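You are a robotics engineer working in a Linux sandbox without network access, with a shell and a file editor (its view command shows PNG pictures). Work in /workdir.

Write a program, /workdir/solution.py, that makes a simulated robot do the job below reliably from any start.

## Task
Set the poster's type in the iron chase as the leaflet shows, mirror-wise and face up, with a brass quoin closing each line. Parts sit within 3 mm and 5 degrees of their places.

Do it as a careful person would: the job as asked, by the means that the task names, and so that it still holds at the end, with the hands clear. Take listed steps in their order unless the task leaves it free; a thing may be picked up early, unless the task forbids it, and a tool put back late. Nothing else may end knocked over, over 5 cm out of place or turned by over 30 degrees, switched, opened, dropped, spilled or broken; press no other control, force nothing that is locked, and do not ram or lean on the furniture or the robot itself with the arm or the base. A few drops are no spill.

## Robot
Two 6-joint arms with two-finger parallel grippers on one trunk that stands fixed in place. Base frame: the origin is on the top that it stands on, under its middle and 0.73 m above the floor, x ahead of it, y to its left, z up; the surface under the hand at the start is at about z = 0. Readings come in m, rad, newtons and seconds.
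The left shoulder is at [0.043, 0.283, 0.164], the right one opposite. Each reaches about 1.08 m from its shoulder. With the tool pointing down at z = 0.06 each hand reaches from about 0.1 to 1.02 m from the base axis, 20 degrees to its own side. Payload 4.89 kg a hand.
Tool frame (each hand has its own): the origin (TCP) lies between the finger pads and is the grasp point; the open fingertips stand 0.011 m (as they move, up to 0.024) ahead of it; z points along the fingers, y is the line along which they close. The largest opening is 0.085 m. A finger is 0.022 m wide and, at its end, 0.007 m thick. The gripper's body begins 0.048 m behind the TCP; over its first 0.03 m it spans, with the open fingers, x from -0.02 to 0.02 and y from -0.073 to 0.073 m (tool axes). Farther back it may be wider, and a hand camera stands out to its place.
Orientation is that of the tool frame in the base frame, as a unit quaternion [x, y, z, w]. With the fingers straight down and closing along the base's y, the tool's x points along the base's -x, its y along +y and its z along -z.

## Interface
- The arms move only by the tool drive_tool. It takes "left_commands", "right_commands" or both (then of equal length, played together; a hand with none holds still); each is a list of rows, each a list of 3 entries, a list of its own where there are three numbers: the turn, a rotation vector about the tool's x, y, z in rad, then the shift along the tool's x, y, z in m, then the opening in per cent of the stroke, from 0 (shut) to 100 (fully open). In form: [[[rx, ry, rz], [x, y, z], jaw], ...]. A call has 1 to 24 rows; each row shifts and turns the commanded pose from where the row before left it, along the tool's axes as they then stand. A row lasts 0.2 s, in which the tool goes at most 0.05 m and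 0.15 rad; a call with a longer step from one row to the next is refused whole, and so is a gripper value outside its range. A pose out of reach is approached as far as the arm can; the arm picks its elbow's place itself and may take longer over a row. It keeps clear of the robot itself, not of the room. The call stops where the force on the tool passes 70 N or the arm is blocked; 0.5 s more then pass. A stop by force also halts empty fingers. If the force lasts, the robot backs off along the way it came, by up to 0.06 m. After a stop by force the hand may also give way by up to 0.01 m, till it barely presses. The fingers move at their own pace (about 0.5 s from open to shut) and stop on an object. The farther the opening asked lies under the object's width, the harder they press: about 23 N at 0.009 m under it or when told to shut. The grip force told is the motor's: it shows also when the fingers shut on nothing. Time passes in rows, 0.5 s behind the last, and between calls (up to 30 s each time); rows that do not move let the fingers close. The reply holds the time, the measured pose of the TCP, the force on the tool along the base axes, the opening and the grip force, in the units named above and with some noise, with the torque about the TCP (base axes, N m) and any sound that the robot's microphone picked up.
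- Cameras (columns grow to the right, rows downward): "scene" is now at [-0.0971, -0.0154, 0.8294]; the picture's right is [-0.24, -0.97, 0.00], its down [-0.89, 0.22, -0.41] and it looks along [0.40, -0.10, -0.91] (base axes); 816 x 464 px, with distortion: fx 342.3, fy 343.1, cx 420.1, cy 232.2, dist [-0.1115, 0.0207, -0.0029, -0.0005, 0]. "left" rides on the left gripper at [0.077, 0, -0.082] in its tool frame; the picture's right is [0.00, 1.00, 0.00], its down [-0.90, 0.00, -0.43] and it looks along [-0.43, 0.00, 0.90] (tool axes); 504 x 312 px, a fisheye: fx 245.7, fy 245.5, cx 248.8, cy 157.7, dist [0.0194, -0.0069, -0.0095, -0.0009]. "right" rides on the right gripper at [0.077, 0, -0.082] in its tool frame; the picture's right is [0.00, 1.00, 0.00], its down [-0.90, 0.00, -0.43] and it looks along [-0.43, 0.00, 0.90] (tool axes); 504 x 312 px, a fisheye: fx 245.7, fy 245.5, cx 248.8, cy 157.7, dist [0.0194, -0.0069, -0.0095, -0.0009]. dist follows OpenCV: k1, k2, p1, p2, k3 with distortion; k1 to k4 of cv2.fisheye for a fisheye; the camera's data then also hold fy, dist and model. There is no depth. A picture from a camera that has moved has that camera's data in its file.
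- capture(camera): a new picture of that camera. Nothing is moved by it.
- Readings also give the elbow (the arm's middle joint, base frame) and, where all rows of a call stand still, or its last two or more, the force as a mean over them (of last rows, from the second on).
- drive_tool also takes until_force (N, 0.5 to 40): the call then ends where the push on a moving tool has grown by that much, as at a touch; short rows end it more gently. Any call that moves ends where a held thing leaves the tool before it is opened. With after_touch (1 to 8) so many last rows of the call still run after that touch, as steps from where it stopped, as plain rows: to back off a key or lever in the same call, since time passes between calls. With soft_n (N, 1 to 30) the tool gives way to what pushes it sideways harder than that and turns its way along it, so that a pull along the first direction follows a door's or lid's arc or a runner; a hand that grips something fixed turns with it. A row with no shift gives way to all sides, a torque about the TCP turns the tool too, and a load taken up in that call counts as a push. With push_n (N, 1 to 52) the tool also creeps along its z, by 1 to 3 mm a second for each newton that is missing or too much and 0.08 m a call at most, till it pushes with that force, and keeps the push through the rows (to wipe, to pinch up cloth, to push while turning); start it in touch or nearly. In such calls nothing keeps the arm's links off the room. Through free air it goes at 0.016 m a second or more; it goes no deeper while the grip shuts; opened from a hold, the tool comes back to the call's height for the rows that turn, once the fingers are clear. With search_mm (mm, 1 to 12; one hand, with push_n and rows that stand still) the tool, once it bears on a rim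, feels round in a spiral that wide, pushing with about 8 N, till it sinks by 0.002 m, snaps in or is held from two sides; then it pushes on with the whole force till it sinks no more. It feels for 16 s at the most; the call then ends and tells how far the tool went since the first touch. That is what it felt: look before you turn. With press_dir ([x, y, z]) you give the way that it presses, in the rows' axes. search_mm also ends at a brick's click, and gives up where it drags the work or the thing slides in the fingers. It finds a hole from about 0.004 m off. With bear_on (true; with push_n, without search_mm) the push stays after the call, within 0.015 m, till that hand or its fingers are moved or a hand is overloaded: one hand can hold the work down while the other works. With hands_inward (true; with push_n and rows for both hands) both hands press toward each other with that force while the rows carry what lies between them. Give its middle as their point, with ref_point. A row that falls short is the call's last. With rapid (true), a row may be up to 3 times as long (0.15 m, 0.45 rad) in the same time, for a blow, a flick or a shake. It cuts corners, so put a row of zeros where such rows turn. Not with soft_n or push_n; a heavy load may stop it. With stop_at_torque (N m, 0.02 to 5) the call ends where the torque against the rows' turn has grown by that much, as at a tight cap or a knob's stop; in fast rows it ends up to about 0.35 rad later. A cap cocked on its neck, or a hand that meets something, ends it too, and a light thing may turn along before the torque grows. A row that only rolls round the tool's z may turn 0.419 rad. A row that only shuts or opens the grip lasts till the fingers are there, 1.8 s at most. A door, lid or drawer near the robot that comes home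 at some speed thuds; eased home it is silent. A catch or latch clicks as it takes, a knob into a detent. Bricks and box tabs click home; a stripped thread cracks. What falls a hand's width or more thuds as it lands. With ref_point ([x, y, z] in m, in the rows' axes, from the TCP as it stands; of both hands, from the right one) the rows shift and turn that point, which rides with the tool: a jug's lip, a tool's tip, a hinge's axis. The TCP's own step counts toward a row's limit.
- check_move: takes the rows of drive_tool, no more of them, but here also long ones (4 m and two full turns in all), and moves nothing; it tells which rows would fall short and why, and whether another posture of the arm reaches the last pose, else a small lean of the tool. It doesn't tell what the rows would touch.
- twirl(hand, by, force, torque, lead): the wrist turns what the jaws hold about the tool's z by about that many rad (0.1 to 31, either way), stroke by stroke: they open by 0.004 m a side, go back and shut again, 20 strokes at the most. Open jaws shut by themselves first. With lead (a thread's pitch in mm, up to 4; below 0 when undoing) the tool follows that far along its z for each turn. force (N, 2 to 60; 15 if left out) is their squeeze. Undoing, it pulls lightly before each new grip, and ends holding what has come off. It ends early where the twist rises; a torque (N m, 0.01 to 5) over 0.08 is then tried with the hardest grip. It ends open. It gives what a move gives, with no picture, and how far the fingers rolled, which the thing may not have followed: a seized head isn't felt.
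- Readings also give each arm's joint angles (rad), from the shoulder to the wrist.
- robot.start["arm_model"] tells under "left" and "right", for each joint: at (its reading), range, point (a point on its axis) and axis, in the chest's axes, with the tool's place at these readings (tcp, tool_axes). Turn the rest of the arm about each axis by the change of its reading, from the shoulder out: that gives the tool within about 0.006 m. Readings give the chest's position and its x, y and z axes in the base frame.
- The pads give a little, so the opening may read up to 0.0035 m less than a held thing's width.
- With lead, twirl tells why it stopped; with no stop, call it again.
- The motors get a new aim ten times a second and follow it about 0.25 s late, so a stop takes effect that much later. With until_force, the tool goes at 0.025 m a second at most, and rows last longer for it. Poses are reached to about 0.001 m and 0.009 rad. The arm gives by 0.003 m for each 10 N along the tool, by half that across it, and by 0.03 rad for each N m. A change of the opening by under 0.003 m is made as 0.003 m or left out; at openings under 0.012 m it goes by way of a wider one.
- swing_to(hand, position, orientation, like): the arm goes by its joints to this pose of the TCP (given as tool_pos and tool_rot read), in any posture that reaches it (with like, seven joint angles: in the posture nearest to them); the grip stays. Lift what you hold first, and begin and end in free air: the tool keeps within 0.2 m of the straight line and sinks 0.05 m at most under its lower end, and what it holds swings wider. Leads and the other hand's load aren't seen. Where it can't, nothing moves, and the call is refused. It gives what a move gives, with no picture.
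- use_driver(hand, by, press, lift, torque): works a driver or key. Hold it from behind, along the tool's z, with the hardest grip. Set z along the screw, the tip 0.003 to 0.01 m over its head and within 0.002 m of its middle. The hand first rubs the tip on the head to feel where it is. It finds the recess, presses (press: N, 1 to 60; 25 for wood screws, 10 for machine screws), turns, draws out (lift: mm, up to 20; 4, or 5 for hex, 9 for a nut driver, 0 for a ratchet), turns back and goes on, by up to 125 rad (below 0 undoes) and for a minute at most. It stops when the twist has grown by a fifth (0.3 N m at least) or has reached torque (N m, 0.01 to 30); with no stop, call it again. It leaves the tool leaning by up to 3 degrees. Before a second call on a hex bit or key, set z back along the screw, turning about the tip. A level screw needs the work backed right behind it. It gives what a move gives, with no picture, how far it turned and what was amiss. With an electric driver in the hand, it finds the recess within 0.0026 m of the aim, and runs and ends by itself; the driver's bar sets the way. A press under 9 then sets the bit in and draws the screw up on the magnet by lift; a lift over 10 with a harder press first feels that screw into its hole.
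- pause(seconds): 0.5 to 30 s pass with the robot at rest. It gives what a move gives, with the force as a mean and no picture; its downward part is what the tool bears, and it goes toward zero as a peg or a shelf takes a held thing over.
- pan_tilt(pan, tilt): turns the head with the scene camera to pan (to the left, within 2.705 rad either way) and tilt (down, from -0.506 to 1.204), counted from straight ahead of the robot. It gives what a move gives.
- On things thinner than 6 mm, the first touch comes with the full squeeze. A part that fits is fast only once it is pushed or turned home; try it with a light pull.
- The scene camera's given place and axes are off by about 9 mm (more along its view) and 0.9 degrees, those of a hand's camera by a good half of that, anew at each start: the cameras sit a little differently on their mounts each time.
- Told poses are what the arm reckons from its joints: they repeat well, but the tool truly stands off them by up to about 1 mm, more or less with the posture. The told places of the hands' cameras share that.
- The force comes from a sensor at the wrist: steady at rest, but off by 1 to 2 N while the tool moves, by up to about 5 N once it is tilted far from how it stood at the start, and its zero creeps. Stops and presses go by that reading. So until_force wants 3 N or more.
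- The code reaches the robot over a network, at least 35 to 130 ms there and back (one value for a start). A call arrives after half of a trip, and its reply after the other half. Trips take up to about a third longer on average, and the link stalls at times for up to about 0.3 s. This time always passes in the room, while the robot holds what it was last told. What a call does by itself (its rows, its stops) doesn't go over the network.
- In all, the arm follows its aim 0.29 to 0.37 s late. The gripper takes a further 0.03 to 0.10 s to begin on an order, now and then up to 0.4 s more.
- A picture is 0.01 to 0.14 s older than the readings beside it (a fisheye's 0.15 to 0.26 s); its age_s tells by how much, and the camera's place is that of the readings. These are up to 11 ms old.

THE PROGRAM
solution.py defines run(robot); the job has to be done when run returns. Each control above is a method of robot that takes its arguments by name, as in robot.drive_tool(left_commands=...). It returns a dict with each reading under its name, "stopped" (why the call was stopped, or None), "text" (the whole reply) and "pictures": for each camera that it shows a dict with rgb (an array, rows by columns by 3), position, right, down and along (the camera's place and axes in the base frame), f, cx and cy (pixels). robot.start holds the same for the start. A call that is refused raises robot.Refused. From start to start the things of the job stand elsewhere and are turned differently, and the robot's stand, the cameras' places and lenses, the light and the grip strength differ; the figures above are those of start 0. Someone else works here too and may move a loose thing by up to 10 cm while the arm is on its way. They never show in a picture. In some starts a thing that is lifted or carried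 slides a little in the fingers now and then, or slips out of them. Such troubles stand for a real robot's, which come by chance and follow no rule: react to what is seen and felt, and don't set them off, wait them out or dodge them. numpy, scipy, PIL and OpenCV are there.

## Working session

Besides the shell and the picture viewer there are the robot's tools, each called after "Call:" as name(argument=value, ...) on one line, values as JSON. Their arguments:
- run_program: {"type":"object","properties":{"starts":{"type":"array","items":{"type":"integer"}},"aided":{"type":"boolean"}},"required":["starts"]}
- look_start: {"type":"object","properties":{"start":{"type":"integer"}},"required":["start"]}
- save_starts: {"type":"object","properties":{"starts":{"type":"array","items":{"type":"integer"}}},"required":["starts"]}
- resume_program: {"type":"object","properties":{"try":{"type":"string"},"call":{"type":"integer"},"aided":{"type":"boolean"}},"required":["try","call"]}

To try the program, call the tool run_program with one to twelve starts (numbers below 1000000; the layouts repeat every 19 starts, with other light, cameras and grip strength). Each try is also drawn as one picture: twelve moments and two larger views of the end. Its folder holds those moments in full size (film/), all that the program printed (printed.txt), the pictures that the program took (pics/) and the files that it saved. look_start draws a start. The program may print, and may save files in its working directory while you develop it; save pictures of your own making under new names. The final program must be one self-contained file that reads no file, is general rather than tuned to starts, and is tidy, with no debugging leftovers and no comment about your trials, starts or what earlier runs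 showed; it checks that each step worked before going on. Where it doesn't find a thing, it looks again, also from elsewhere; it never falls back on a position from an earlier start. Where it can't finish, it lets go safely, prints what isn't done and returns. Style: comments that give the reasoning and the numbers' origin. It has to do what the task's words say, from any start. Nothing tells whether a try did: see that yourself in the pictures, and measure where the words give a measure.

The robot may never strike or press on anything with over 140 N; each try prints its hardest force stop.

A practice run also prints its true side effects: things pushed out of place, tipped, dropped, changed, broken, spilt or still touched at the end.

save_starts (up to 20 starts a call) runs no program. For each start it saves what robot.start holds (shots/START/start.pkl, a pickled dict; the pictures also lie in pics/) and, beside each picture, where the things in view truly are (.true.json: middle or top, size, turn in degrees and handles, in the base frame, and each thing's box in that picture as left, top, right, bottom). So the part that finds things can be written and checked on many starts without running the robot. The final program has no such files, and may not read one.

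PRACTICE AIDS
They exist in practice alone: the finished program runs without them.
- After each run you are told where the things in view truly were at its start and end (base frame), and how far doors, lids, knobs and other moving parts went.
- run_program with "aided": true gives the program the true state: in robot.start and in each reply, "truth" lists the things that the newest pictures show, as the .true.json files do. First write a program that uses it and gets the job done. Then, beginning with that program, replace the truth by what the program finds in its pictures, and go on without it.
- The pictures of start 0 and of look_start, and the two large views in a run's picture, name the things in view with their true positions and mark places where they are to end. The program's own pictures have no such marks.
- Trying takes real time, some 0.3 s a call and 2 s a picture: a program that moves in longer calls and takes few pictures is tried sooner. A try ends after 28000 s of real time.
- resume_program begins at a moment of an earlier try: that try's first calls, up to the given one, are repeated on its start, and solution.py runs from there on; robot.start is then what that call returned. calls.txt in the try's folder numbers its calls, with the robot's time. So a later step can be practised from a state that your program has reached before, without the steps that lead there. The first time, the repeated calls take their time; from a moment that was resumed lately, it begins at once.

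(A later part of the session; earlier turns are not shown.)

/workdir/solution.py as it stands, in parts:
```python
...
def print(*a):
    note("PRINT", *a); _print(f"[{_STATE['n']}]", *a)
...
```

Call:
run_program(starts=[5,14,16], aided=true)

```text
start 5: the program ran to its end; ended at 300 s after 203 calls; force stops 0; side effects: none; picture: runs/021_start5/film.png
truly, at the start (base frame, m): iron chase middle [0.301, -0.029, 0.009], turned -87.0 degrees; letter r type block middle [0.088, -0.12, 0.012], turned -113.0 degrees; letter o type block middle [0.382, -0.314, 0.012], turned 147.0 degrees; letter d type block middle [0.246, -0.246, 0.012], turned 142.0 degrees; letter a type block middle [0.447, -0.104, 0.012], turned 99.0 degrees; blank space block middle [0.34, 0.264, 0.01], turned -77.0 degrees; letter d type block middle [0.42, -0.226, 0.012], turned -60.0 degrees; letter e type block middle [0.252, -0.38, 0.012], turned 108.0 degrees; brass quoin middle [0.144, -0.049, 0.01], turned 167.0 degrees; letter l type block middle [0.525, 0.332, 0.012], turned 24.0 degrees; letter e type block middle [0.242, 0.27, 0.012], turned 12.0 degrees; letter i type block middle [0.181, 0.219, 0.012], turned 111.0 degrees; letter t type block middle [0.156, -0.332, 0.012], turned 14.0 degrees; letter u type block middle [0.455, 0.314, 0.012], turned -172.0 degrees; letter r type block middle [0.31, 0.201, 0.012], turned 99.0 degrees; letter a type block middle [0.118, 0.164, 0.012], turned 16.0 degrees
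truly, at the end (base frame, m): iron chase middle [0.301, -0.029, 0.009], turned -87.0 degrees; letter r type block middle [0.387, 0.163, 0.012], turned -45.0 degrees; letter o type block middle [0.382, -0.314, 0.012], turned 147.0 degrees; letter d type block middle [0.246, -0.246, 0.012], turned 142.0 degrees; letter a type block middle [0.447, -0.104, 0.012], turned 99.0 degrees; blank space block middle [0.34, 0.264, 0.01], turned -77.0 degrees; letter d type block middle [0.42, -0.226, 0.012], turned -60.0 degrees; letter e type block middle [0.252, -0.38, 0.012], turned 108.0 degrees; brass quoin middle [0.144, -0.049, 0.01], turned 167.0 degrees; letter l type block middle [0.525, 0.332, 0.012], turned 24.0 degrees; letter e type block middle [0.242, 0.27, 0.012], turned 12.0 degrees; letter i type block middle [0.181, 0.219, 0.012], turned 111.0 degrees; letter t type block middle [0.156, -0.332, 0.012], turned 14.0 degrees; letter u type block middle [0.455, 0.314, 0.012], turned -172.0 degrees; letter r type block middle [0.31, 0.201, 0.012], turned 99.0 degrees; letter a type block middle [0.118, 0.164, 0.012], turned 16.0 degrees
[163] Trying again: pretended.
[167] Trying again: pretended.
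[171] Trying again: pretended.
[175] Trying again: pretended.
[179] Trying again: pretended.
[183] Trying again: pretended.
[187] Trying again: pretended.
[191] Giving up: pretended.
[203] Not set: R (line 1), O (line 1), D (line 1), A (line 1), space (line 1), D (line 1), E (line 1), quoin (line 1), L (line 2), E (line 2), I (line 2), T (line 2), U (line 2), R (line 2), A (line 2), quoin (line 2).
pictures 39 calls 203 robot s 299.7 real s 212

start 14: the program ran to its end; ended at 279 s after 196 calls; force stops 0; side effects: none; picture: runs/021_start14/film.png
truly, at the start (base frame, m): iron chase middle [0.197, -0.005, 0.009], turned 1.0 degrees; letter r type block middle [0.304, -0.152, 0.012], turned -130.0 degrees; letter o type block middle [0.223, -0.305, 0.012], turned 9.0 degrees; letter d type block middle [0.206, -0.123, 0.012], turned -109.0 degrees; letter a type block middle [0.491, -0.249, 0.012], turned -98.0 degrees; blank space block middle [0.412, 0.296, 0.01], turned 29.0 degrees; letter d type block middle [0.462, -0.157, 0.012], turned -172.0 degrees; letter e type block middle [0.259, -0.392, 0.012], turned 114.0 degrees; brass quoin middle [0.305, 0.19, 0.01], turned -39.0 degrees; letter l type block middle [0.03, 0.288, 0.012], turned 107.0 degrees; letter e type block middle [0.282, 0.127, 0.012], turned 39.0 degrees; letter i type block middle [0.46, 0.0, 0.012], turned 124.0 degrees; letter t type block middle [0.121, -0.136, 0.012], turned -154.0 degrees; letter u type block middle [0.396, -0.007, 0.012], turned 136.0 degrees; letter r type block middle [0.379, 0.071, 0.012], turned -12.0 degrees; letter a type block middle [0.186, 0.276, 0.012], turned 133.0 degrees
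truly, at the end (base frame, m): iron chase middle [0.197, -0.005, 0.009], turned 1.0 degrees; letter r type block middle [0.304, -0.152, 0.012], turned -130.0 degrees; letter o type block middle [0.223, -0.305, 0.012], turned 9.0 degrees; letter d type block middle [0.206, -0.123, 0.012], turned -109.0 degrees; letter a type block middle [0.491, -0.249, 0.012], turned -98.0 degrees; blank space block middle [0.412, 0.296, 0.01], turned 29.0 degrees; letter d type block middle [0.462, -0.157, 0.012], turned -172.0 degrees; letter e type block middle [0.259, -0.392, 0.012], turned 114.0 degrees; brass quoin middle [0.305, 0.19, 0.01], turned -39.0 degrees; letter l type block middle [0.03, 0.288, 0.012], turned 107.0 degrees; letter e type block middle [0.282, 0.127, 0.012], turned 39.0 degrees; letter i type block middle [0.46, 0.0, 0.012], turned 124.0 degrees; letter t type block middle [0.121, -0.136, 0.012], turned -154.0 degrees; letter u type block middle [0.396, -0.007, 0.012], turned 136.0 degrees; letter r type block middle [0.387, 0.087, 0.012], turned 0.0 degrees; letter a type block middle [0.186, 0.276, 0.012], turned 133.0 degrees
[156] Trying again: pretended.
[160] Trying again: pretended.
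[164] Trying again: pretended.
[168] Trying again: pretended.
[172] Trying again: pretended.
[176] Trying again: pretended.
[180] Trying again: pretended.
[184] Giving up: pretended.
[196] Not set: R (line 1), O (line 1), D (line 1), A (line 1), space (line 1), D (line 1), E (line 1), quoin (line 1), L (line 2), E (line 2), I (line 2), T (line 2), U (line 2), R (line 2), A (line 2), quoin (line 2).
pictures 39 calls 196 robot s 279.2 real s 208

start 16: the program ran to its end; ended at 280 s after 192 calls; force stops 0; side effects: none; picture: runs/021_start16/film.png
truly, at the start (base frame, m): iron chase middle [0.325, 0.174, 0.009], turned -1.0 degrees; letter r type block middle [0.19, 0.06, 0.012], turned 92.0 degrees; letter o type block middle [0.4, -0.234, 0.012], turned 8.0 degrees; letter d type block middle [0.311, -0.151, 0.012], turned -97.0 degrees; letter a type block middle [0.432, 0.004, 0.012], turned 32.0 degrees; blank space block middle [0.214, 0.481, 0.01], turned -145.0 degrees; letter d type block middle [0.149, -0.088, 0.012], turned -179.0 degrees; letter e type block middle [0.207, -0.218, 0.012], turned 149.0 degrees; brass quoin middle [0.447, 0.386, 0.01], turned -66.0 degrees; letter l type block middle [0.565, 0.421, 0.012], turned 180.0 degrees; letter e type block middle [0.118, 0.089, 0.012], turned 169.0 degrees; letter i type block middle [0.341, 0.387, 0.012], turned -4.0 degrees; letter t type block middle [0.483, -0.169, 0.012], turned 52.0 degrees; letter u type block middle [0.452, 0.299, 0.012], turned 127.0 degrees; letter r type block middle [0.497, 0.083, 0.012], turned -130.0 degrees; letter a type block middle [0.175, 0.338, 0.012], turned 174.0 degrees
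truly, at the end (base frame, m): iron chase middle [0.325, 0.174, 0.009], turned -1.0 degrees; letter r type block middle [0.19, 0.06, 0.012], turned 92.0 degrees; letter o type block middle [0.4, -0.234, 0.012], turned 8.0 degrees; letter d type block middle [0.311, -0.151, 0.012], turned -97.0 degrees; letter a type block middle [0.432, 0.004, 0.012], turned 32.0 degrees; blank space block middle [0.214, 0.481, 0.01], turned -145.0 degrees; letter d type block middle [0.149, -0.088, 0.012], turned -179.0 degrees; letter e type block middle [0.207, -0.218, 0.012], turned 149.0 degrees; brass quoin middle [0.447, 0.386, 0.01], turned -66.0 degrees; letter l type block middle [0.565, 0.421, 0.012], turned 180.0 degrees; letter e type block middle [0.118, 0.089, 0.012], turned 169.0 degrees; letter i type block middle [0.341, 0.387, 0.012], turned -4.0 degrees; letter t type block middle [0.483, -0.169, 0.012], turned 52.0 degrees; letter u type block middle [0.452, 0.299, 0.012], turned 127.0 degrees; letter r type block middle [0.363, -0.038, 0.012], turned -45.0 degrees; letter a type block middle [0.175, 0.338, 0.012], turned 174.0 degrees
[152] Trying again: pretended.
[156] Trying again: pretended.
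[160] Trying again: pretended.
[164] Trying again: pretended.
[168] Trying again: pretended.
[172] Trying again: pretended.
[176] Trying again: pretended.
[180] Giving up: pretended.
[192] Not set: R (line 1), O (line 1), D (line 1), A (line 1), space (line 1), D (line 1), E (line 1), quoin (line 1), L (line 2), E (line 2), I (line 2), T (line 2), U (line 2), R (line 2), A (line 2), quoin (line 2).
pictures 38 calls 192 robot s 280.3 real s 202
```

```bash
cd /workdir && grep -h "search ended" runs/021_*/notes.txt | cut -c1-150 | head; cat src/40_view.py src/45_edges.py
```

```text
[142 228s 166r] search ended 16 (A A D D E E I L O R R T U quoin quoin space)
[142 228s 166r] search ended 16 (A A D D E E I L O R R T U quoin quoin space)
[146 234s 172r] search ended 16 (A A D D E E L O R R T U quoin quoin space)
[138 223s 158r] search ended 16 (A A D D E E I L O R R T U quoin quoin space)
[138 223s 158r] search ended 16 (A A D D E E I L O R R T U quoin quoin space)
[142 229s 162r] search ended 16 (A A D D E E I L O R R T U quoin quoin space)
[147 239s 166r] search ended 16 (A A D D E E I L O R R T U quoin quoin space)
[147 239s 166r] search ended 16 (A A D D E E I L O R R T U quoin quoin space)
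[153 250s 173r] search ended 16 (A A D D E E I L O R R T U quoin quoin space)


# ---------------------------------------------------------------------------------------------------------------
# Seeing: pictures, and the big things
# ---------------------------------------------------------------------------------------------------------------

GREY_EXCESS = 1.15  # how much more red and blue than green a grey thing has once the table is made neutral


class View:
    """A picture with its camera.

    The mount (shift, rotation vector; camera axes) corrects the camera's told place. The screens are balls
    (x, y, z, radius) that stand for the robot's own parts, which hide what lies behind them.
    """

    def __init__(self, picture, mount=np.zeros(6), screens=np.zeros((0, 4))):
        self.lens, self.screens = picture, screens
        self.told = shift(*picture["position"])
        self.told[:3, :3] = Rotation.from_matrix(np.array([picture[k] for k in ("right", "down", "along")]).T).as_matrix()
        self.set_mount(mount)

        # Each camera has its own colour cast, so the channels are scaled till the table has equal ones. Whatever
        # the cast, the table is the greenest thing that is not dark.
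        rgb = picture["rgb"].astype(np.float32)
        coarse = cv2.blur(rgb, (9, 9))[::4, ::4].reshape(-1, 3)
        coarse = coarse[coarse[:, 1] > 50]
        ratios = coarse / coarse[:, 1:2]
        other = np.maximum(ratios[:, 0], ratios[:, 2])
        table = np.median(ratios[other <= np.percentile(other, 15)], axis=0)
        table = np.median(ratios[np.linalg.norm(ratios - table, axis=1) < 0.07], axis=0)
        self.red, self.green, self.blue = cv2.split(rgb / table)
        # Warmth is nil on the table and on all that is grey, white or inked, in shade and in glints alike.
        self.warmth = self.red - self.blue
        # Greyness runs from -1 on the table to +1 on grey and white things.
        excess = cv2.GaussianBlur(np.minimum(self.red, self.blue) / (self.green + 1), (0, 0), 0.8) - 1
        self.greyness = np.clip(excess / 0.06 - 0.8, -1, 1)

    def set_mount(self, mount):
        self.camera = self.told @ shift(*mount[:3]) @ turn(*mount[3:])
        self.eye = self.camera[:3, 3]

    def project(self, points):
        x, y, z = np.moveaxis(inner(self.camera, points), -1, 0)
        k = self.lens["dist"]
        if self.lens["model"] == "fisheye":
            radius = np.hypot(x, y) + 1e-12
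            angle = np.minimum(np.arctan2(radius, z), 1.5)
            scale = angle * np.polyval([*k[::-1], 1], angle ** 2) / radius
            x, y = x * scale, y * scale
        else:
            x, y = x / np.maximum(z, 1e-3), y / np.maximum(z, 1e-3)
            r2 = x * x + y * y
            scale = np.polyval([k[4], k[1], k[0], 1], r2)
            x, y = (x * scale + 2 * k[2] * x * y + k[3] * (r2 + 2 * x * x),
                    y * scale + k[2] * (r2 + 2 * y * y) + 2 * k[3] * x * y)
        return np.stack([self.lens["f"] * x + self.lens["cx"], self.lens["fy"] * y + self.lens["cy"]], axis=-1)

    def clear(self, points):
        """Whether the picture shows these points. A fisheye's corners are black from 1 rad off its axis."""
        pixels, local = self.project(points), inner(self.camera, points)
        clear = (((pixels > 3) & (pixels < np.array(self.green.shape[::-1]) - 4)).all(axis=-1)
                 & (np.arctan2(np.hypot(local[..., 0], local[..., 1]), local[..., 2]) < 0.98))
        clear[clear] = in_sight(self.eye, points[clear], self.screens)
        return clear

    def sample(self, layer, points):
        return read_at(layer, self.project(points))


def in_sight(eye, points, screens):
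    rays = points - eye
    lengths = np.linalg.norm(rays, axis=-1, keepdims=True)
    balls = screens[:, :3] - eye
    along = rays / lengths @ balls.T
    return ~((along > 0) & (along < lengths) & ((balls ** 2).sum(axis=1) - along ** 2 < screens[:, 3] ** 2)).any(axis=-1)


def read_at(layer, pixels):
    return map_coordinates(layer, [pixels[..., 1], pixels[..., 0]], order=1)


def grid(x_range, y_range, step, z=0.0):
    """The middles of about step-sized cells that fill a rectangle, as (row, column, xyz)."""
    axes = [np.linspace(low, high, 2 * max(1, round((high - low) / step)) + 1)[1::2] for low, high in (x_range, y_range)]
    x, y = np.meshgrid(*axes, indexing="ij")
    return np.stack([x, y, z + 0 * x], axis=-1)


def best_flat_pose(view, patches, places, yaws):
    """Lays a pattern of patches (points, weight: + grey, - table) where the picture agrees with it best, or None."""
    points = np.vstack([p.reshape(-1, 3) for p, _ in patches])
    weights = np.concatenate([np.full(p.size // 3, weight / p.size) for p, weight in patches])
    weights /= np.abs(weights).sum()
    places = places.reshape(-1, 1, 3)
    scores = np.array([view.sample(view.greyness, places + outer(turn(z=yaw), points)) @ weights for yaw in yaws])
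    i, j = np.unravel_index(scores.argmax(), scores.shape)
    start = np.r_[places[j, 0, :2], yaws[i]]
    fit = minimize(lambda p: -view.sample(view.greyness, outer(flat(*p), points)) @ weights, start, method="Nelder-Mead",
                   options=dict(initial_simplex=start + np.vstack([np.zeros(3), np.diag([0.01, 0.01, 0.08])]), xatol=3e-4))
    return flat(*fit.x) if -fit.fun > 0.55 else None  # a clear view gives about 0.8


def find_leaflet(view):
    """The leaflet's white foot with the table before it and beside it, or None."""
    half, lean = LEAFLET_HALF_WIDTH, turn(y=-LEAFLET_SLOPE)
    patches = [(outer(lean, grid((0, 0.02), (-half, half), 0.007)[:, ::3]), 3), (grid((-0.02, 0), (-half, half), 0.007)[:, ::3], -3)]
    for side, way in product((-1, 1), (-1, 1)):
        patches.append((outer(lean, grid((0, 0.06), sorted([side * half, side * (half - way * 0.02)]), 0.007)[::2]), way))
    return best_flat_pose(view, patches, grid((0.35, 0.75), (-0.35, 0.35), 0.012), np.radians(np.arange(-18, 19, 3)))


def find_chase(view, places):
    """The grey chase with the table all round it, or None."""
    points = grid((-0.14, 0.14), (-0.092, 0.092), 0.008, RAIL_Z).reshape(-1, 3)
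    distance = box_distance(points, CHASE_HALF)
    patches = [(points[(distance < 0) & (distance > -0.016)][::2], 1), (points[distance > 0][::2], -1)]
    pose = best_flat_pose(view, patches, places, np.radians(np.arange(0, 180, 7.5)))
    if pose is None:
        return None
    # The outline is the same both ways round; the yellow plate tells which side is the front.
    plate = grid(*np.c_[PLATE_MIDDLE - PLATE_HALF, PLATE_MIDDLE + PLATE_HALF], 0.005, RAIL_Z)
    ways = [pose, pose @ turn(z=np.pi)]
    yellow = [view.sample(view.warmth, outer(way, plate)).mean() for way in ways]
    return ways[int(np.argmax(yellow))] if abs(yellow[0] - yellow[1]) > 15 else None


def measure_edges(view, chase, reach):
    """Looks for the chase's upper edges and its plate's within reach pixels of where this pose puts them.

    Returns the points found (chase frame), their pixels, the edges' normals in the picture, and which points lie
    on edges that run across the chase: of those found, and of all that the camera could see.
    """
    eye, found, crosswise = inner(chase, view.eye), [], []
    steps = np.arange(-reach - 2, reach + 2.01, 0.25)
    for (middle, half), normal in product(((np.zeros(2), CHASE_HALF), (PLATE_MIDDLE, PLATE_HALF)),
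                                          np.array([(1, 0), (-1, 0), (0, 1), (0, -1)])):
        along, edge = np.abs(normal[::-1]), middle + normal * half
        shares = np.linspace(-1, 1, 2 + int(half @ along / 0.004))[:, None] * (half @ along - 0.004)
        points = np.c_[edge + along * shares, np.full(len(shares), RAIL_Z)]
        points = points[view.clear(outer(chase, points))]
        side_width = (eye[:2] - edge) @ normal * RAIL_Z * view.lens["f"] / np.sum((eye[:2] - edge) ** 2 * np.abs(normal) + eye[2] ** 2 / 2)
        # Each layer rises outward across its edge. The iron's sides mirror the table, so their feet are of no use.
        if half is PLATE_HALF:
            layer = -view.red / 3
        elif side_width > 2.5:
            layer = -view.green / 2
        elif side_width < 0.7:
            layer = view.green - (view.red + view.blue) / (2 * GREY_EXCESS)
        else:
            continue
        pixels = view.project(outer(chase, points))
        tangent = view.project(outer(chase, points + np.r_[along, 0] * 1e-4)) - pixels
        tangent /= np.linalg.norm(tangent, axis=1, keepdims=True)
        across = tangent[:, ::-1] * (-1, 1)
        across *= np.sign(((view.project(outer(chase, points + np.r_[normal, 0] * 1e-4)) - pixels) * across).sum(axis=1))[:, None]
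        strips = (pixels[:, None, None] + steps[:, None, None] * across[:, None, None]
                  + np.arange(-3, 4)[:, None] * tangent[:, None, None])
        slope = 4 * gaussian_filter1d(read_at(layer, strips).mean(axis=2), 3, axis=1, order=1)
        peak = 8 + slope[:, 8:-8].argmax(axis=1)
        before, at, after = (slope[np.arange(len(peak)), peak + k] for k in (-1, 0, 1))
        offset = steps[peak] + 0.125 * (before - after) / np.minimum(before - 2 * at + after, -1e-6)
        crosswise.append(np.full(len(points), normal[0] != 0))
        good = (at > 1.2) & (at >= np.maximum(before, after))
        found.append([values[good] for values in (points, pixels + offset[:, None] * across, across, crosswise[-1])])
    return *(np.concatenate(values) for values in zip(*found)), np.concatenate(crosswise)


def edge_misfit(view, chase, edges):
    points, pixels, across = edges[:3]
    return ((view.project(outer(chase, points)) - pixels) * across).sum(axis=1)


def align_chase(view, chase, reaches=(8, 4, 2)):
    """The chase's pose fitted to its edges, and the share of them that agrees, lengthwise or crosswise (the lesser)."""
    change = np.zeros(3)
    for reach in reaches:
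        edges = measure_edges(view, chase @ flat(*change), reach)
        change = least_squares(lambda c: np.r_[edge_misfit(view, chase @ flat(*c), edges), c * (30, 30, 5)], change,
                               loss="cauchy", f_scale=max(0.4, reach / 5), x_scale=1e-3).x
    chase = chase @ flat(*change)
    agreeing = edges[3][np.abs(edge_misfit(view, chase, edges)) < 1]
    return chase, min((agreeing == way).sum() / max((edges[4] == way).sum(), 6) for way in (False, True))


def calibrate(views, chases):
    """A hand camera's true mount and the chase's pose, from views of it and the pose that each suggests alone."""
    def misfit(numbers, all_edges):
        for view in views:
            view.set_mount(numbers[:6])
        chase = flat(*numbers[6:])
        # The last term says that a mount is off by millimetres and hundredths of a radian, as the robot's notes do.
        return np.concatenate([edge_misfit(view, chase, edges) for view, edges in zip(views, all_edges)]
                              + [numbers[:6] * np.repeat([60, 40], 3)])

    numbers = np.r_[np.zeros(6), chases[0][:2, 3], yaw_of(chases[0])]
    for reach, scale in ((5, 5.0), (3, 0.6), (1.5, 0.3)):
        all_edges = [measure_edges(view, chase, reach) for view, chase in zip(views, chases)]
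        numbers = least_squares(misfit, numbers, args=(all_edges,), loss="cauchy", f_scale=scale, x_scale=1e-3).x
        error = np.median(np.abs(misfit(numbers, all_edges)))
        chases = [flat(*numbers[6:])] * len(views)
    return numbers[:6], chases[0], error
```

```bash
cd /workdir && cat > dev/final.sh <<'E'
#!/bin/sh
cd /workdir; cat src/*.py | grep -vE '^\s*note\(' > solution.py; python3 -c "import solution"; rm -rf __pycache__
python3 - <<'P'
import ast,re,builtins
s=open('/workdir/solution.py').read(); t=ast.parse(s)
names=[n.id for n in ast.walk(t) if isinstance(n,ast.Name) and isinstance(n.ctx,ast.Load)]+[n.attr for n in ast.walk(t) if isinstance(n,ast.Attribute) and isinstance(n.ctx,ast.Load)]
defs={n.name for n in ast.walk(t) if isinstance(n,(ast.FunctionDef,ast.ClassDef))}|{n.id for n in ast.walk(t) if isinstance(n,ast.Name) and isinstance(n.ctx,ast.Store)}|{n.attr for n in ast.walk(t) if isinstance(n,ast.Attribute) and isinstance(n.ctx,ast.Store)}|{(a.asname or a.name) for n in ast.walk(t) if isinstance(n,(ast.Import,ast.ImportFrom)) for a in n.names}
args={a.arg for n in ast.walk(t) if isinstance(n,ast.arguments) for a in n.args+n.kwonlyargs+[x for x in (n.vararg,n.kwarg) if x]}|{n.name for n in ast.walk(t) if isinstance(n,ast.ExceptHandler)}
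print('unused',sorted(defs-set(names)))
print('undefined',sorted({n.id for n in ast.walk(t) if isinstance(n,ast.Name) and isinstance(n.ctx,ast.Load)}-defs-args-set(dir(builtins))))
for f in ast.walk(t):
    if isinstance(f,ast.FunctionDef):
        L={n.id for n in ast.walk(f) if isinstance(n,ast.Name) and isinstance(n.ctx,ast.Load)}
        u=({n.id for n in ast.walk(f) if isinstance(n,ast.Name) and isinstance(n.ctx,ast.Store)}|{a.arg for a in f.args.args})-L-{'_','self'}
        if u: print('unused in',f.name,u)
print(len(s.splitlines()),'lines')
for i,l in enumerate(s.splitlines(),1):
    if len(l)>120: print(i,len(l),l.strip()[:200])
P
E
sh dev/final.sh
```

```text
unused ['_', '__init__', 'run']
undefined []
1683 lines
139 121 + [(0, y * 0.048, -0.04, 0.023) for y in (-1, 1)] + [(0, y * 0.04, -0.066, 0.026) for y in (-1, 1)]
144 121 GUARD_BALLS = np.array([(0, y * 0.046, 0.004, 0.015) for y in (-1, 1)] + [(0, y * 0.053, -0.054, 0.031) for y in (-1, 1)]
148 126 POST = ((np.array([0, 0, 0.0]), np.array([0, 0, 0.04]), 0.05), (np.array([-0.005, 0, 0.1]), np.array([-0.1, 0, 0.75]), 0.018),
198 124 self.trunk = [(foot + 0.02 * UP, foot + 0.183 * UP, 0.094), (shoulder - 0.1 * side, shoulder + 0.013 * side, 0.077),
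239 122 nearest = np.min([easel_distance(self.leaflet, centres), box_distance(centres - BRACKET_MIDDLE, BRACKET_HALF),
426 122 self.told[:3, :3] = Rotation.from_matrix(np.array([picture[k] for k in ("right", "down", "along")]).T).as_matrix()
482 121 return ~((along > 0) & (along < lengths) & ((balls ** 2).sum(axis=1) - along ** 2 < screens[:, 3] ** 2)).any(axis=-1)
491 121 axes = [np.linspace(low, high, 2 * max(1, round((high - low) / step)) + 1)[1::2] for low, high in (x_range, y_range)]
505 121 fit = minimize(lambda p: -view.sample(view.greyness, outer(flat(*p), points)) @ weights, start, method="Nelder-Mead",
506 123 options=dict(initial_simplex=start + np.vstack([np.zeros(3), np.diag([0.01, 0.01, 0.08])]), xatol=3e-4))
513 133 patches = [(outer(lean, grid((0, 0.02), (-half, half), 0.007)[:, ::3]), 3), (grid((-0.02, 0), (-half, half), 0.007)[:, ::3], -3)]
515 122 patches.append((outer(lean, grid((0, 0.06), sorted([side * half, side * (half - way * 0.02)]), 0.007)[::2]), way))
548 139 side_width = (eye[:2] - edge) @ normal * RAIL_Z * view.lens["f"] / np.sum((eye[:2] - edge) ** 2 * np.abs(normal) + eye[2] ** 2 / 2)
562 130 across *= np.sign(((view.project(outer(chase, points + np.r_[normal, 0] * 1e-4)) - pixels) * across).sum(axis=1))[:, None]
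624 121 D=[[(8.4, -22), (8.4, 22)], [(14, 15.65), *arc(0, 7.25, 8.4, 90, 180), *arc(0, -7.25, 8.4, 180, 270), (14, -15.65)]],
668 122 return (x < CHASE_HALF[0]) & (y < CHASE_HALF[1]) & ((x > CHANNEL_HALF[0]) | (np.abs(y - LINE_Y[0]) > CHANNEL_HALF[1]))
736 125 eye, rays = np.float32(inner(part.pose, self.view.eye)), np.float32(part.pose[:3, :3].T) @ self.rays.reshape(-1, 3).T
749 126 ink = cv2.remap(ink_map(part.kind), face[1], face[0], cv2.INTER_LINEAR) * ((to_face < self.depth) & (eye[2] > FACE_Z))
750 126 return cv2.merge([*(sides * (body * (1 - ink) / sides.sum(axis=0))), ink]), np.where(body > 0.5, enter, np.float32(9))
756 121 """The backdrop with the part on it, and the part's layers. The light sets a face's warmth, so that is fitted."""
778 130 light = 0.6 + 0.4 * np.maximum(0, np.sign(inner(part.pose, self.view.eye) - UP * half_size(part.kind)) * part.pose[2, :3])
807 123 return Part(part.kind, part.pose @ centre @ shift(*step[:3] * MM) @ turn(*step[3:] * 0.05) @ np.linalg.inv(centre))
830 121 """Of some (kind, rotation) and middles, the parts that promise to explain the views best, each unlike the others."""
833 124 pairs = [(Patch(view, centre, 2 * MM, round(half / (2 * MM)) * 2 * MM, known, chase), Patch(view, centre, 2 * MM, 0.03))
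842 128 if len(best) < count and not any(part.kind == other.kind and close_to(part.pose, other.pose, 1, 0.6) for other in best):
865 127 best.rivals = tuple(part.kind for part, misfit in zip(rivals, misfits) if misfit < 1.3 * min(misfits) and part is not best)
880 129 middles = np.vstack([grid((-reach, reach), (-reach, reach), 3 * MM, z).reshape(-1, 3) for z in np.arange(9, 46, 4) * MM])
991 123 options.append((2 * abs(this_slant - slant) + off_side + effort * (1 if yaw is None else 0.1), hand, pose))
1031 121 """The told place of a hand's camera is off by up to a centimetre. Views of the chase from all round tell how."""
1037 127 view = self.go_and_look(outer(self.chase, RAIL_Z * UP), distance, [hand], np.arctan2(*toward[1::-1]) + side, slant)
1061 133 self.loose = [part for part in self.loose if not part.upright() or box_distance(inner(chase, part.middle()), CHASE_HALF) > 0]
1086 122 """Whether pictures show this part in the chase, within the task's 3 mm and 5 degrees. Several tell its height."""
1113 124 shown &= (np.linalg.norm(offsets[..., :2], axis=-1) < 1.1 * view.eye[2]) & (np.linalg.norm(offsets, axis=-1) < 0.48)
1153 128 part = max((locate_fallen(views, kind, point, self.known(), self.chase) for kind in kinds), key=lambda part: part.match)
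1158 127 self.loose = [other for other in self.loose if other in self.known() or other.distance(part.middle()) > 0.015] + [part]
1317 124 """The hand's least distance from the table, the chase and the other parts as it comes down to a pose and closes."""
1336 130 cost += 5 * sum(h == hand and close_to(pose, shunned, 0.01, 0.1) for h, shunned in self.shunned for pose in poses)
1341 121 """The cheapest way to take a part, unless the one given is cheaper. A setting grip must reach its place, too."""
1342 123 place = next((PLACES[number][1] for number in self.open_places() if PLACES[number][0] == part.kind), PLACES[-1][1])
1372 131 grips = [replace(grip, cost=grip.cost + 10 * (grip.span == PART_LENGTH)) for grip in grips if not grip.for_setting]
1390 122 room = np.min([box_distance(inner(eyes.chase, spots), CHASE_HALF), easel_distance(self.bot.leaflet, spots) - 0.03,
1404 124 if cost < best_cost and self.low_gap(shift(z=8 * MM) @ pose, held.span, held.span + 14 * MM, part) > 4 * MM:
1428 124 """The space is plain and only 1 mm wider than high. No picture tells which is which; the fingers read to 0.2 mm."""
1445 123 if not part.upright() or part in shown and (close_to(bot.aim[hand], hover, 0.015, 0.3) or not seen_from_hover):
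1560 146 demand(not feel(x, y, DEPTH + 12 * MM if held.kind == "quoin" else DEPTH + 5 * MM, tilt, step=4 * MM)[0], "met something above its place")
```

```bash
cd /workdir && sh dev/final.sh 2>&1 | tail -60; wc -l src/*.py solution.py; cat dev/final.sh; cat dev/sub.py
```

```text
unused ['_', '__init__', 'run']
undefined []
1683 lines
139 121 + [(0, y * 0.048, -0.04, 0.023) for y in (-1, 1)] + [(0, y * 0.04, -0.066, 0.026) for y in (-1, 1)]
144 121 GUARD_BALLS = np.array([(0, y * 0.046, 0.004, 0.015) for y in (-1, 1)] + [(0, y * 0.053, -0.054, 0.031) for y in (-1, 1)]
148 126 POST = ((np.array([0, 0, 0.0]), np.array([0, 0, 0.04]), 0.05), (np.array([-0.005, 0, 0.1]), np.array([-0.1, 0, 0.75]), 0.018),
198 124 self.trunk = [(foot + 0.02 * UP, foot + 0.183 * UP, 0.094), (shoulder - 0.1 * side, shoulder + 0.013 * side, 0.077),
239 122 nearest = np.min([easel_distance(self.leaflet, centres), box_distance(centres - BRACKET_MIDDLE, BRACKET_HALF),
426 122 self.told[:3, :3] = Rotation.from_matrix(np.array([picture[k] for k in ("right", "down", "along")]).T).as_matrix()
482 121 return ~((along > 0) & (along < lengths) & ((balls ** 2).sum(axis=1) - along ** 2 < screens[:, 3] ** 2)).any(axis=-1)
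491 121 axes = [np.linspace(low, high, 2 * max(1, round((high - low) / step)) + 1)[1::2] for low, high in (x_range, y_range)]
505 121 fit = minimize(lambda p: -view.sample(view.greyness, outer(flat(*p), points)) @ weights, start, method="Nelder-Mead",
506 123 options=dict(initial_simplex=start + np.vstack([np.zeros(3), np.diag([0.01, 0.01, 0.08])]), xatol=3e-4))
513 133 patches = [(outer(lean, grid((0, 0.02), (-half, half), 0.007)[:, ::3]), 3), (grid((-0.02, 0), (-half, half), 0.007)[:, ::3], -3)]
515 122 patches.append((outer(lean, grid((0, 0.06), sorted([side * half, side * (half - way * 0.02)]), 0.007)[::2]), way))
548 139 side_width = (eye[:2] - edge) @ normal * RAIL_Z * view.lens["f"] / np.sum((eye[:2] - edge) ** 2 * np.abs(normal) + eye[2] ** 2 / 2)
562 130 across *= np.sign(((view.project(outer(chase, points + np.r_[normal, 0] * 1e-4)) - pixels) * across).sum(axis=1))[:, None]
624 121 D=[[(8.4, -22), (8.4, 22)], [(14, 15.65), *arc(0, 7.25, 8.4, 90, 180), *arc(0, -7.25, 8.4, 180, 270), (14, -15.65)]],
668 122 return (x < CHASE_HALF[0]) & (y < CHASE_HALF[1]) & ((x > CHANNEL_HALF[0]) | (np.abs(y - LINE_Y[0]) > CHANNEL_HALF[1]))
736 125 eye, rays = np.float32(inner(part.pose, self.view.eye)), np.float32(part.pose[:3, :3].T) @ self.rays.reshape(-1, 3).T
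749 126 ink = cv2.remap(ink_map(part.kind), face[1], face[0], cv2.INTER_LINEAR) * ((to_face < self.depth) & (eye[2] > FACE_Z))
750 126 return cv2.merge([*(sides * (body * (1 - ink) / sides.sum(axis=0))), ink]), np.where(body > 0.5, enter, np.float32(9))
756 121 """The backdrop with the part on it, and the part's layers. The light sets a face's warmth, so that is fitted."""
778 130 light = 0.6 + 0.4 * np.maximum(0, np.sign(inner(part.pose, self.view.eye) - UP * half_size(part.kind)) * part.pose[2, :3])
807 123 return Part(part.kind, part.pose @ centre @ shift(*step[:3] * MM) @ turn(*step[3:] * 0.05) @ np.linalg.inv(centre))
830 121 """Of some (kind, rotation) and middles, the parts that promise to explain the views best, each unlike the others."""
833 124 pairs = [(Patch(view, centre, 2 * MM, round(half / (2 * MM)) * 2 * MM, known, chase), Patch(view, centre, 2 * MM, 0.03))
842 128 if len(best) < count and not any(part.kind == other.kind and close_to(part.pose, other.pose, 1, 0.6) for other in best):
865 127 best.rivals = tuple(part.kind for part, misfit in zip(rivals, misfits) if misfit < 1.3 * min(misfits) and part is not best)
880 129 middles = np.vstack([grid((-reach, reach), (-reach, reach), 3 * MM, z).reshape(-1, 3) for z in np.arange(9, 46, 4) * MM])
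991 123 options.append((2 * abs(this_slant - slant) + off_side + effort * (1 if yaw is None else 0.1), hand, pose))
1031 121 """The told place of a hand's camera is off by up to a centimetre. Views of the chase from all round tell how."""
1037 127 view = self.go_and_look(outer(self.chase, RAIL_Z * UP), distance, [hand], np.arctan2(*toward[1::-1]) + side, slant)
1061 133 self.loose = [part for part in self.loose if not part.upright() or box_distance(inner(chase, part.middle()), CHASE_HALF) > 0]
1086 122 """Whether pictures show this part in the chase, within the task's 3 mm and 5 degrees. Several tell its height."""
1113 124 shown &= (np.linalg.norm(offsets[..., :2], axis=-1) < 1.1 * view.eye[2]) & (np.linalg.norm(offsets, axis=-1) < 0.48)
1153 128 part = max((locate_fallen(views, kind, point, self.known(), self.chase) for kind in kinds), key=lambda part: part.match)
1158 127 self.loose = [other for other in self.loose if other in self.known() or other.distance(part.middle()) > 0.015] + [part]
1317 124 """The hand's least distance from the table, the chase and the other parts as it comes down to a pose and closes."""
1336 130 cost += 5 * sum(h == hand and close_to(pose, shunned, 0.01, 0.1) for h, shunned in self.shunned for pose in poses)
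1341 121 """The cheapest way to take a part, unless the one given is cheaper. A setting grip must reach its place, too."""
1342 123 place = next((PLACES[number][1] for number in self.open_places() if PLACES[number][0] == part.kind), PLACES[-1][1])
1372 131 grips = [replace(grip, cost=grip.cost + 10 * (grip.span == PART_LENGTH)) for grip in grips if not grip.for_setting]
1390 122 room = np.min([box_distance(inner(eyes.chase, spots), CHASE_HALF), easel_distance(self.bot.leaflet, spots) - 0.03,
1404 124 if cost < best_cost and self.low_gap(shift(z=8 * MM) @ pose, held.span, held.span + 14 * MM, part) > 4 * MM:
1428 124 """The space is plain and only 1 mm wider than high. No picture tells which is which; the fingers read to 0.2 mm."""
1445 123 if not part.upright() or part in shown and (close_to(bot.aim[hand], hover, 0.015, 0.3) or not seen_from_hover):
1560 146 demand(not feel(x, y, DEPTH + 12 * MM if held.kind == "quoin" else DEPTH + 5 * MM, tilt, step=4 * MM)[0], "met something above its place")
   119 src/10_head.py
   170 src/20_arm.py
   117 src/30_bot.py
   125 src/40_view.py
    77 src/45_edges.py
   308 src/50_parts.py
   299 src/60_eyes.py
   480 src/70_job.py
  1683 solution.py
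  3378 total
#!/bin/sh
cd /workdir; cat src/*.py | grep -vE '^\s*note\(' > solution.py; python3 -c "import solution"; rm -rf __pycache__
python3 - <<'P'
import ast,re,builtins
s=open('/workdir/solution.py').read(); t=ast.parse(s)
names=[n.id for n in ast.walk(t) if isinstance(n,ast.Name) and isinstance(n.ctx,ast.Load)]+[n.attr for n in ast.walk(t) if isinstance(n,ast.Attribute) and isinstance(n.ctx,ast.Load)]
defs={n.name for n in ast.walk(t) if isinstance(n,(ast.FunctionDef,ast.ClassDef))}|{n.id for n in ast.walk(t) if isinstance(n,ast.Name) and isinstance(n.ctx,ast.Store)}|{n.attr for n in ast.walk(t) if isinstance(n,ast.Attribute) and isinstance(n.ctx,ast.Store)}|{(a.asname or a.name) for n in ast.walk(t) if isinstance(n,(ast.Import,ast.ImportFrom)) for a in n.names}
args={a.arg for n in ast.walk(t) if isinstance(n,ast.arguments) for a in n.args+n.kwonlyargs+[x for x in (n.vararg,n.kwarg) if x]}|{n.name for n in ast.walk(t) if isinstance(n,ast.ExceptHandler)}
print('unused',sorted(defs-set(names)))
print('undefined',sorted({n.id for n in ast.walk(t) if isinstance(n,ast.Name) and isinstance(n.ctx,ast.Load)}-defs-args-set(dir(builtins))))
for f in ast.walk(t):
    if isinstance(f,ast.FunctionDef):
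        L={n.id for n in ast.walk(f) if isinstance(n,ast.Name) and isinstance(n.ctx,ast.Load)}
        u=({n.id for n in ast.walk(f) if isinstance(n,ast.Name) and isinstance(n.ctx,ast.Store)}|{a.arg for a in f.args.args})-L-{'_','self'}
        if u: print('unused in',f.name,u)
print(len(s.splitlines()),'lines')
for i,l in enumerate(s.splitlines(),1):
    if len(l)>120: print(i,len(l),l.strip()[:200])
P
def sub(f,a,b):
    s=open(f).read(); assert s.count(a)==1,(f,a,s.count(a)); open(f,'w').write(s.replace(a,b))
```

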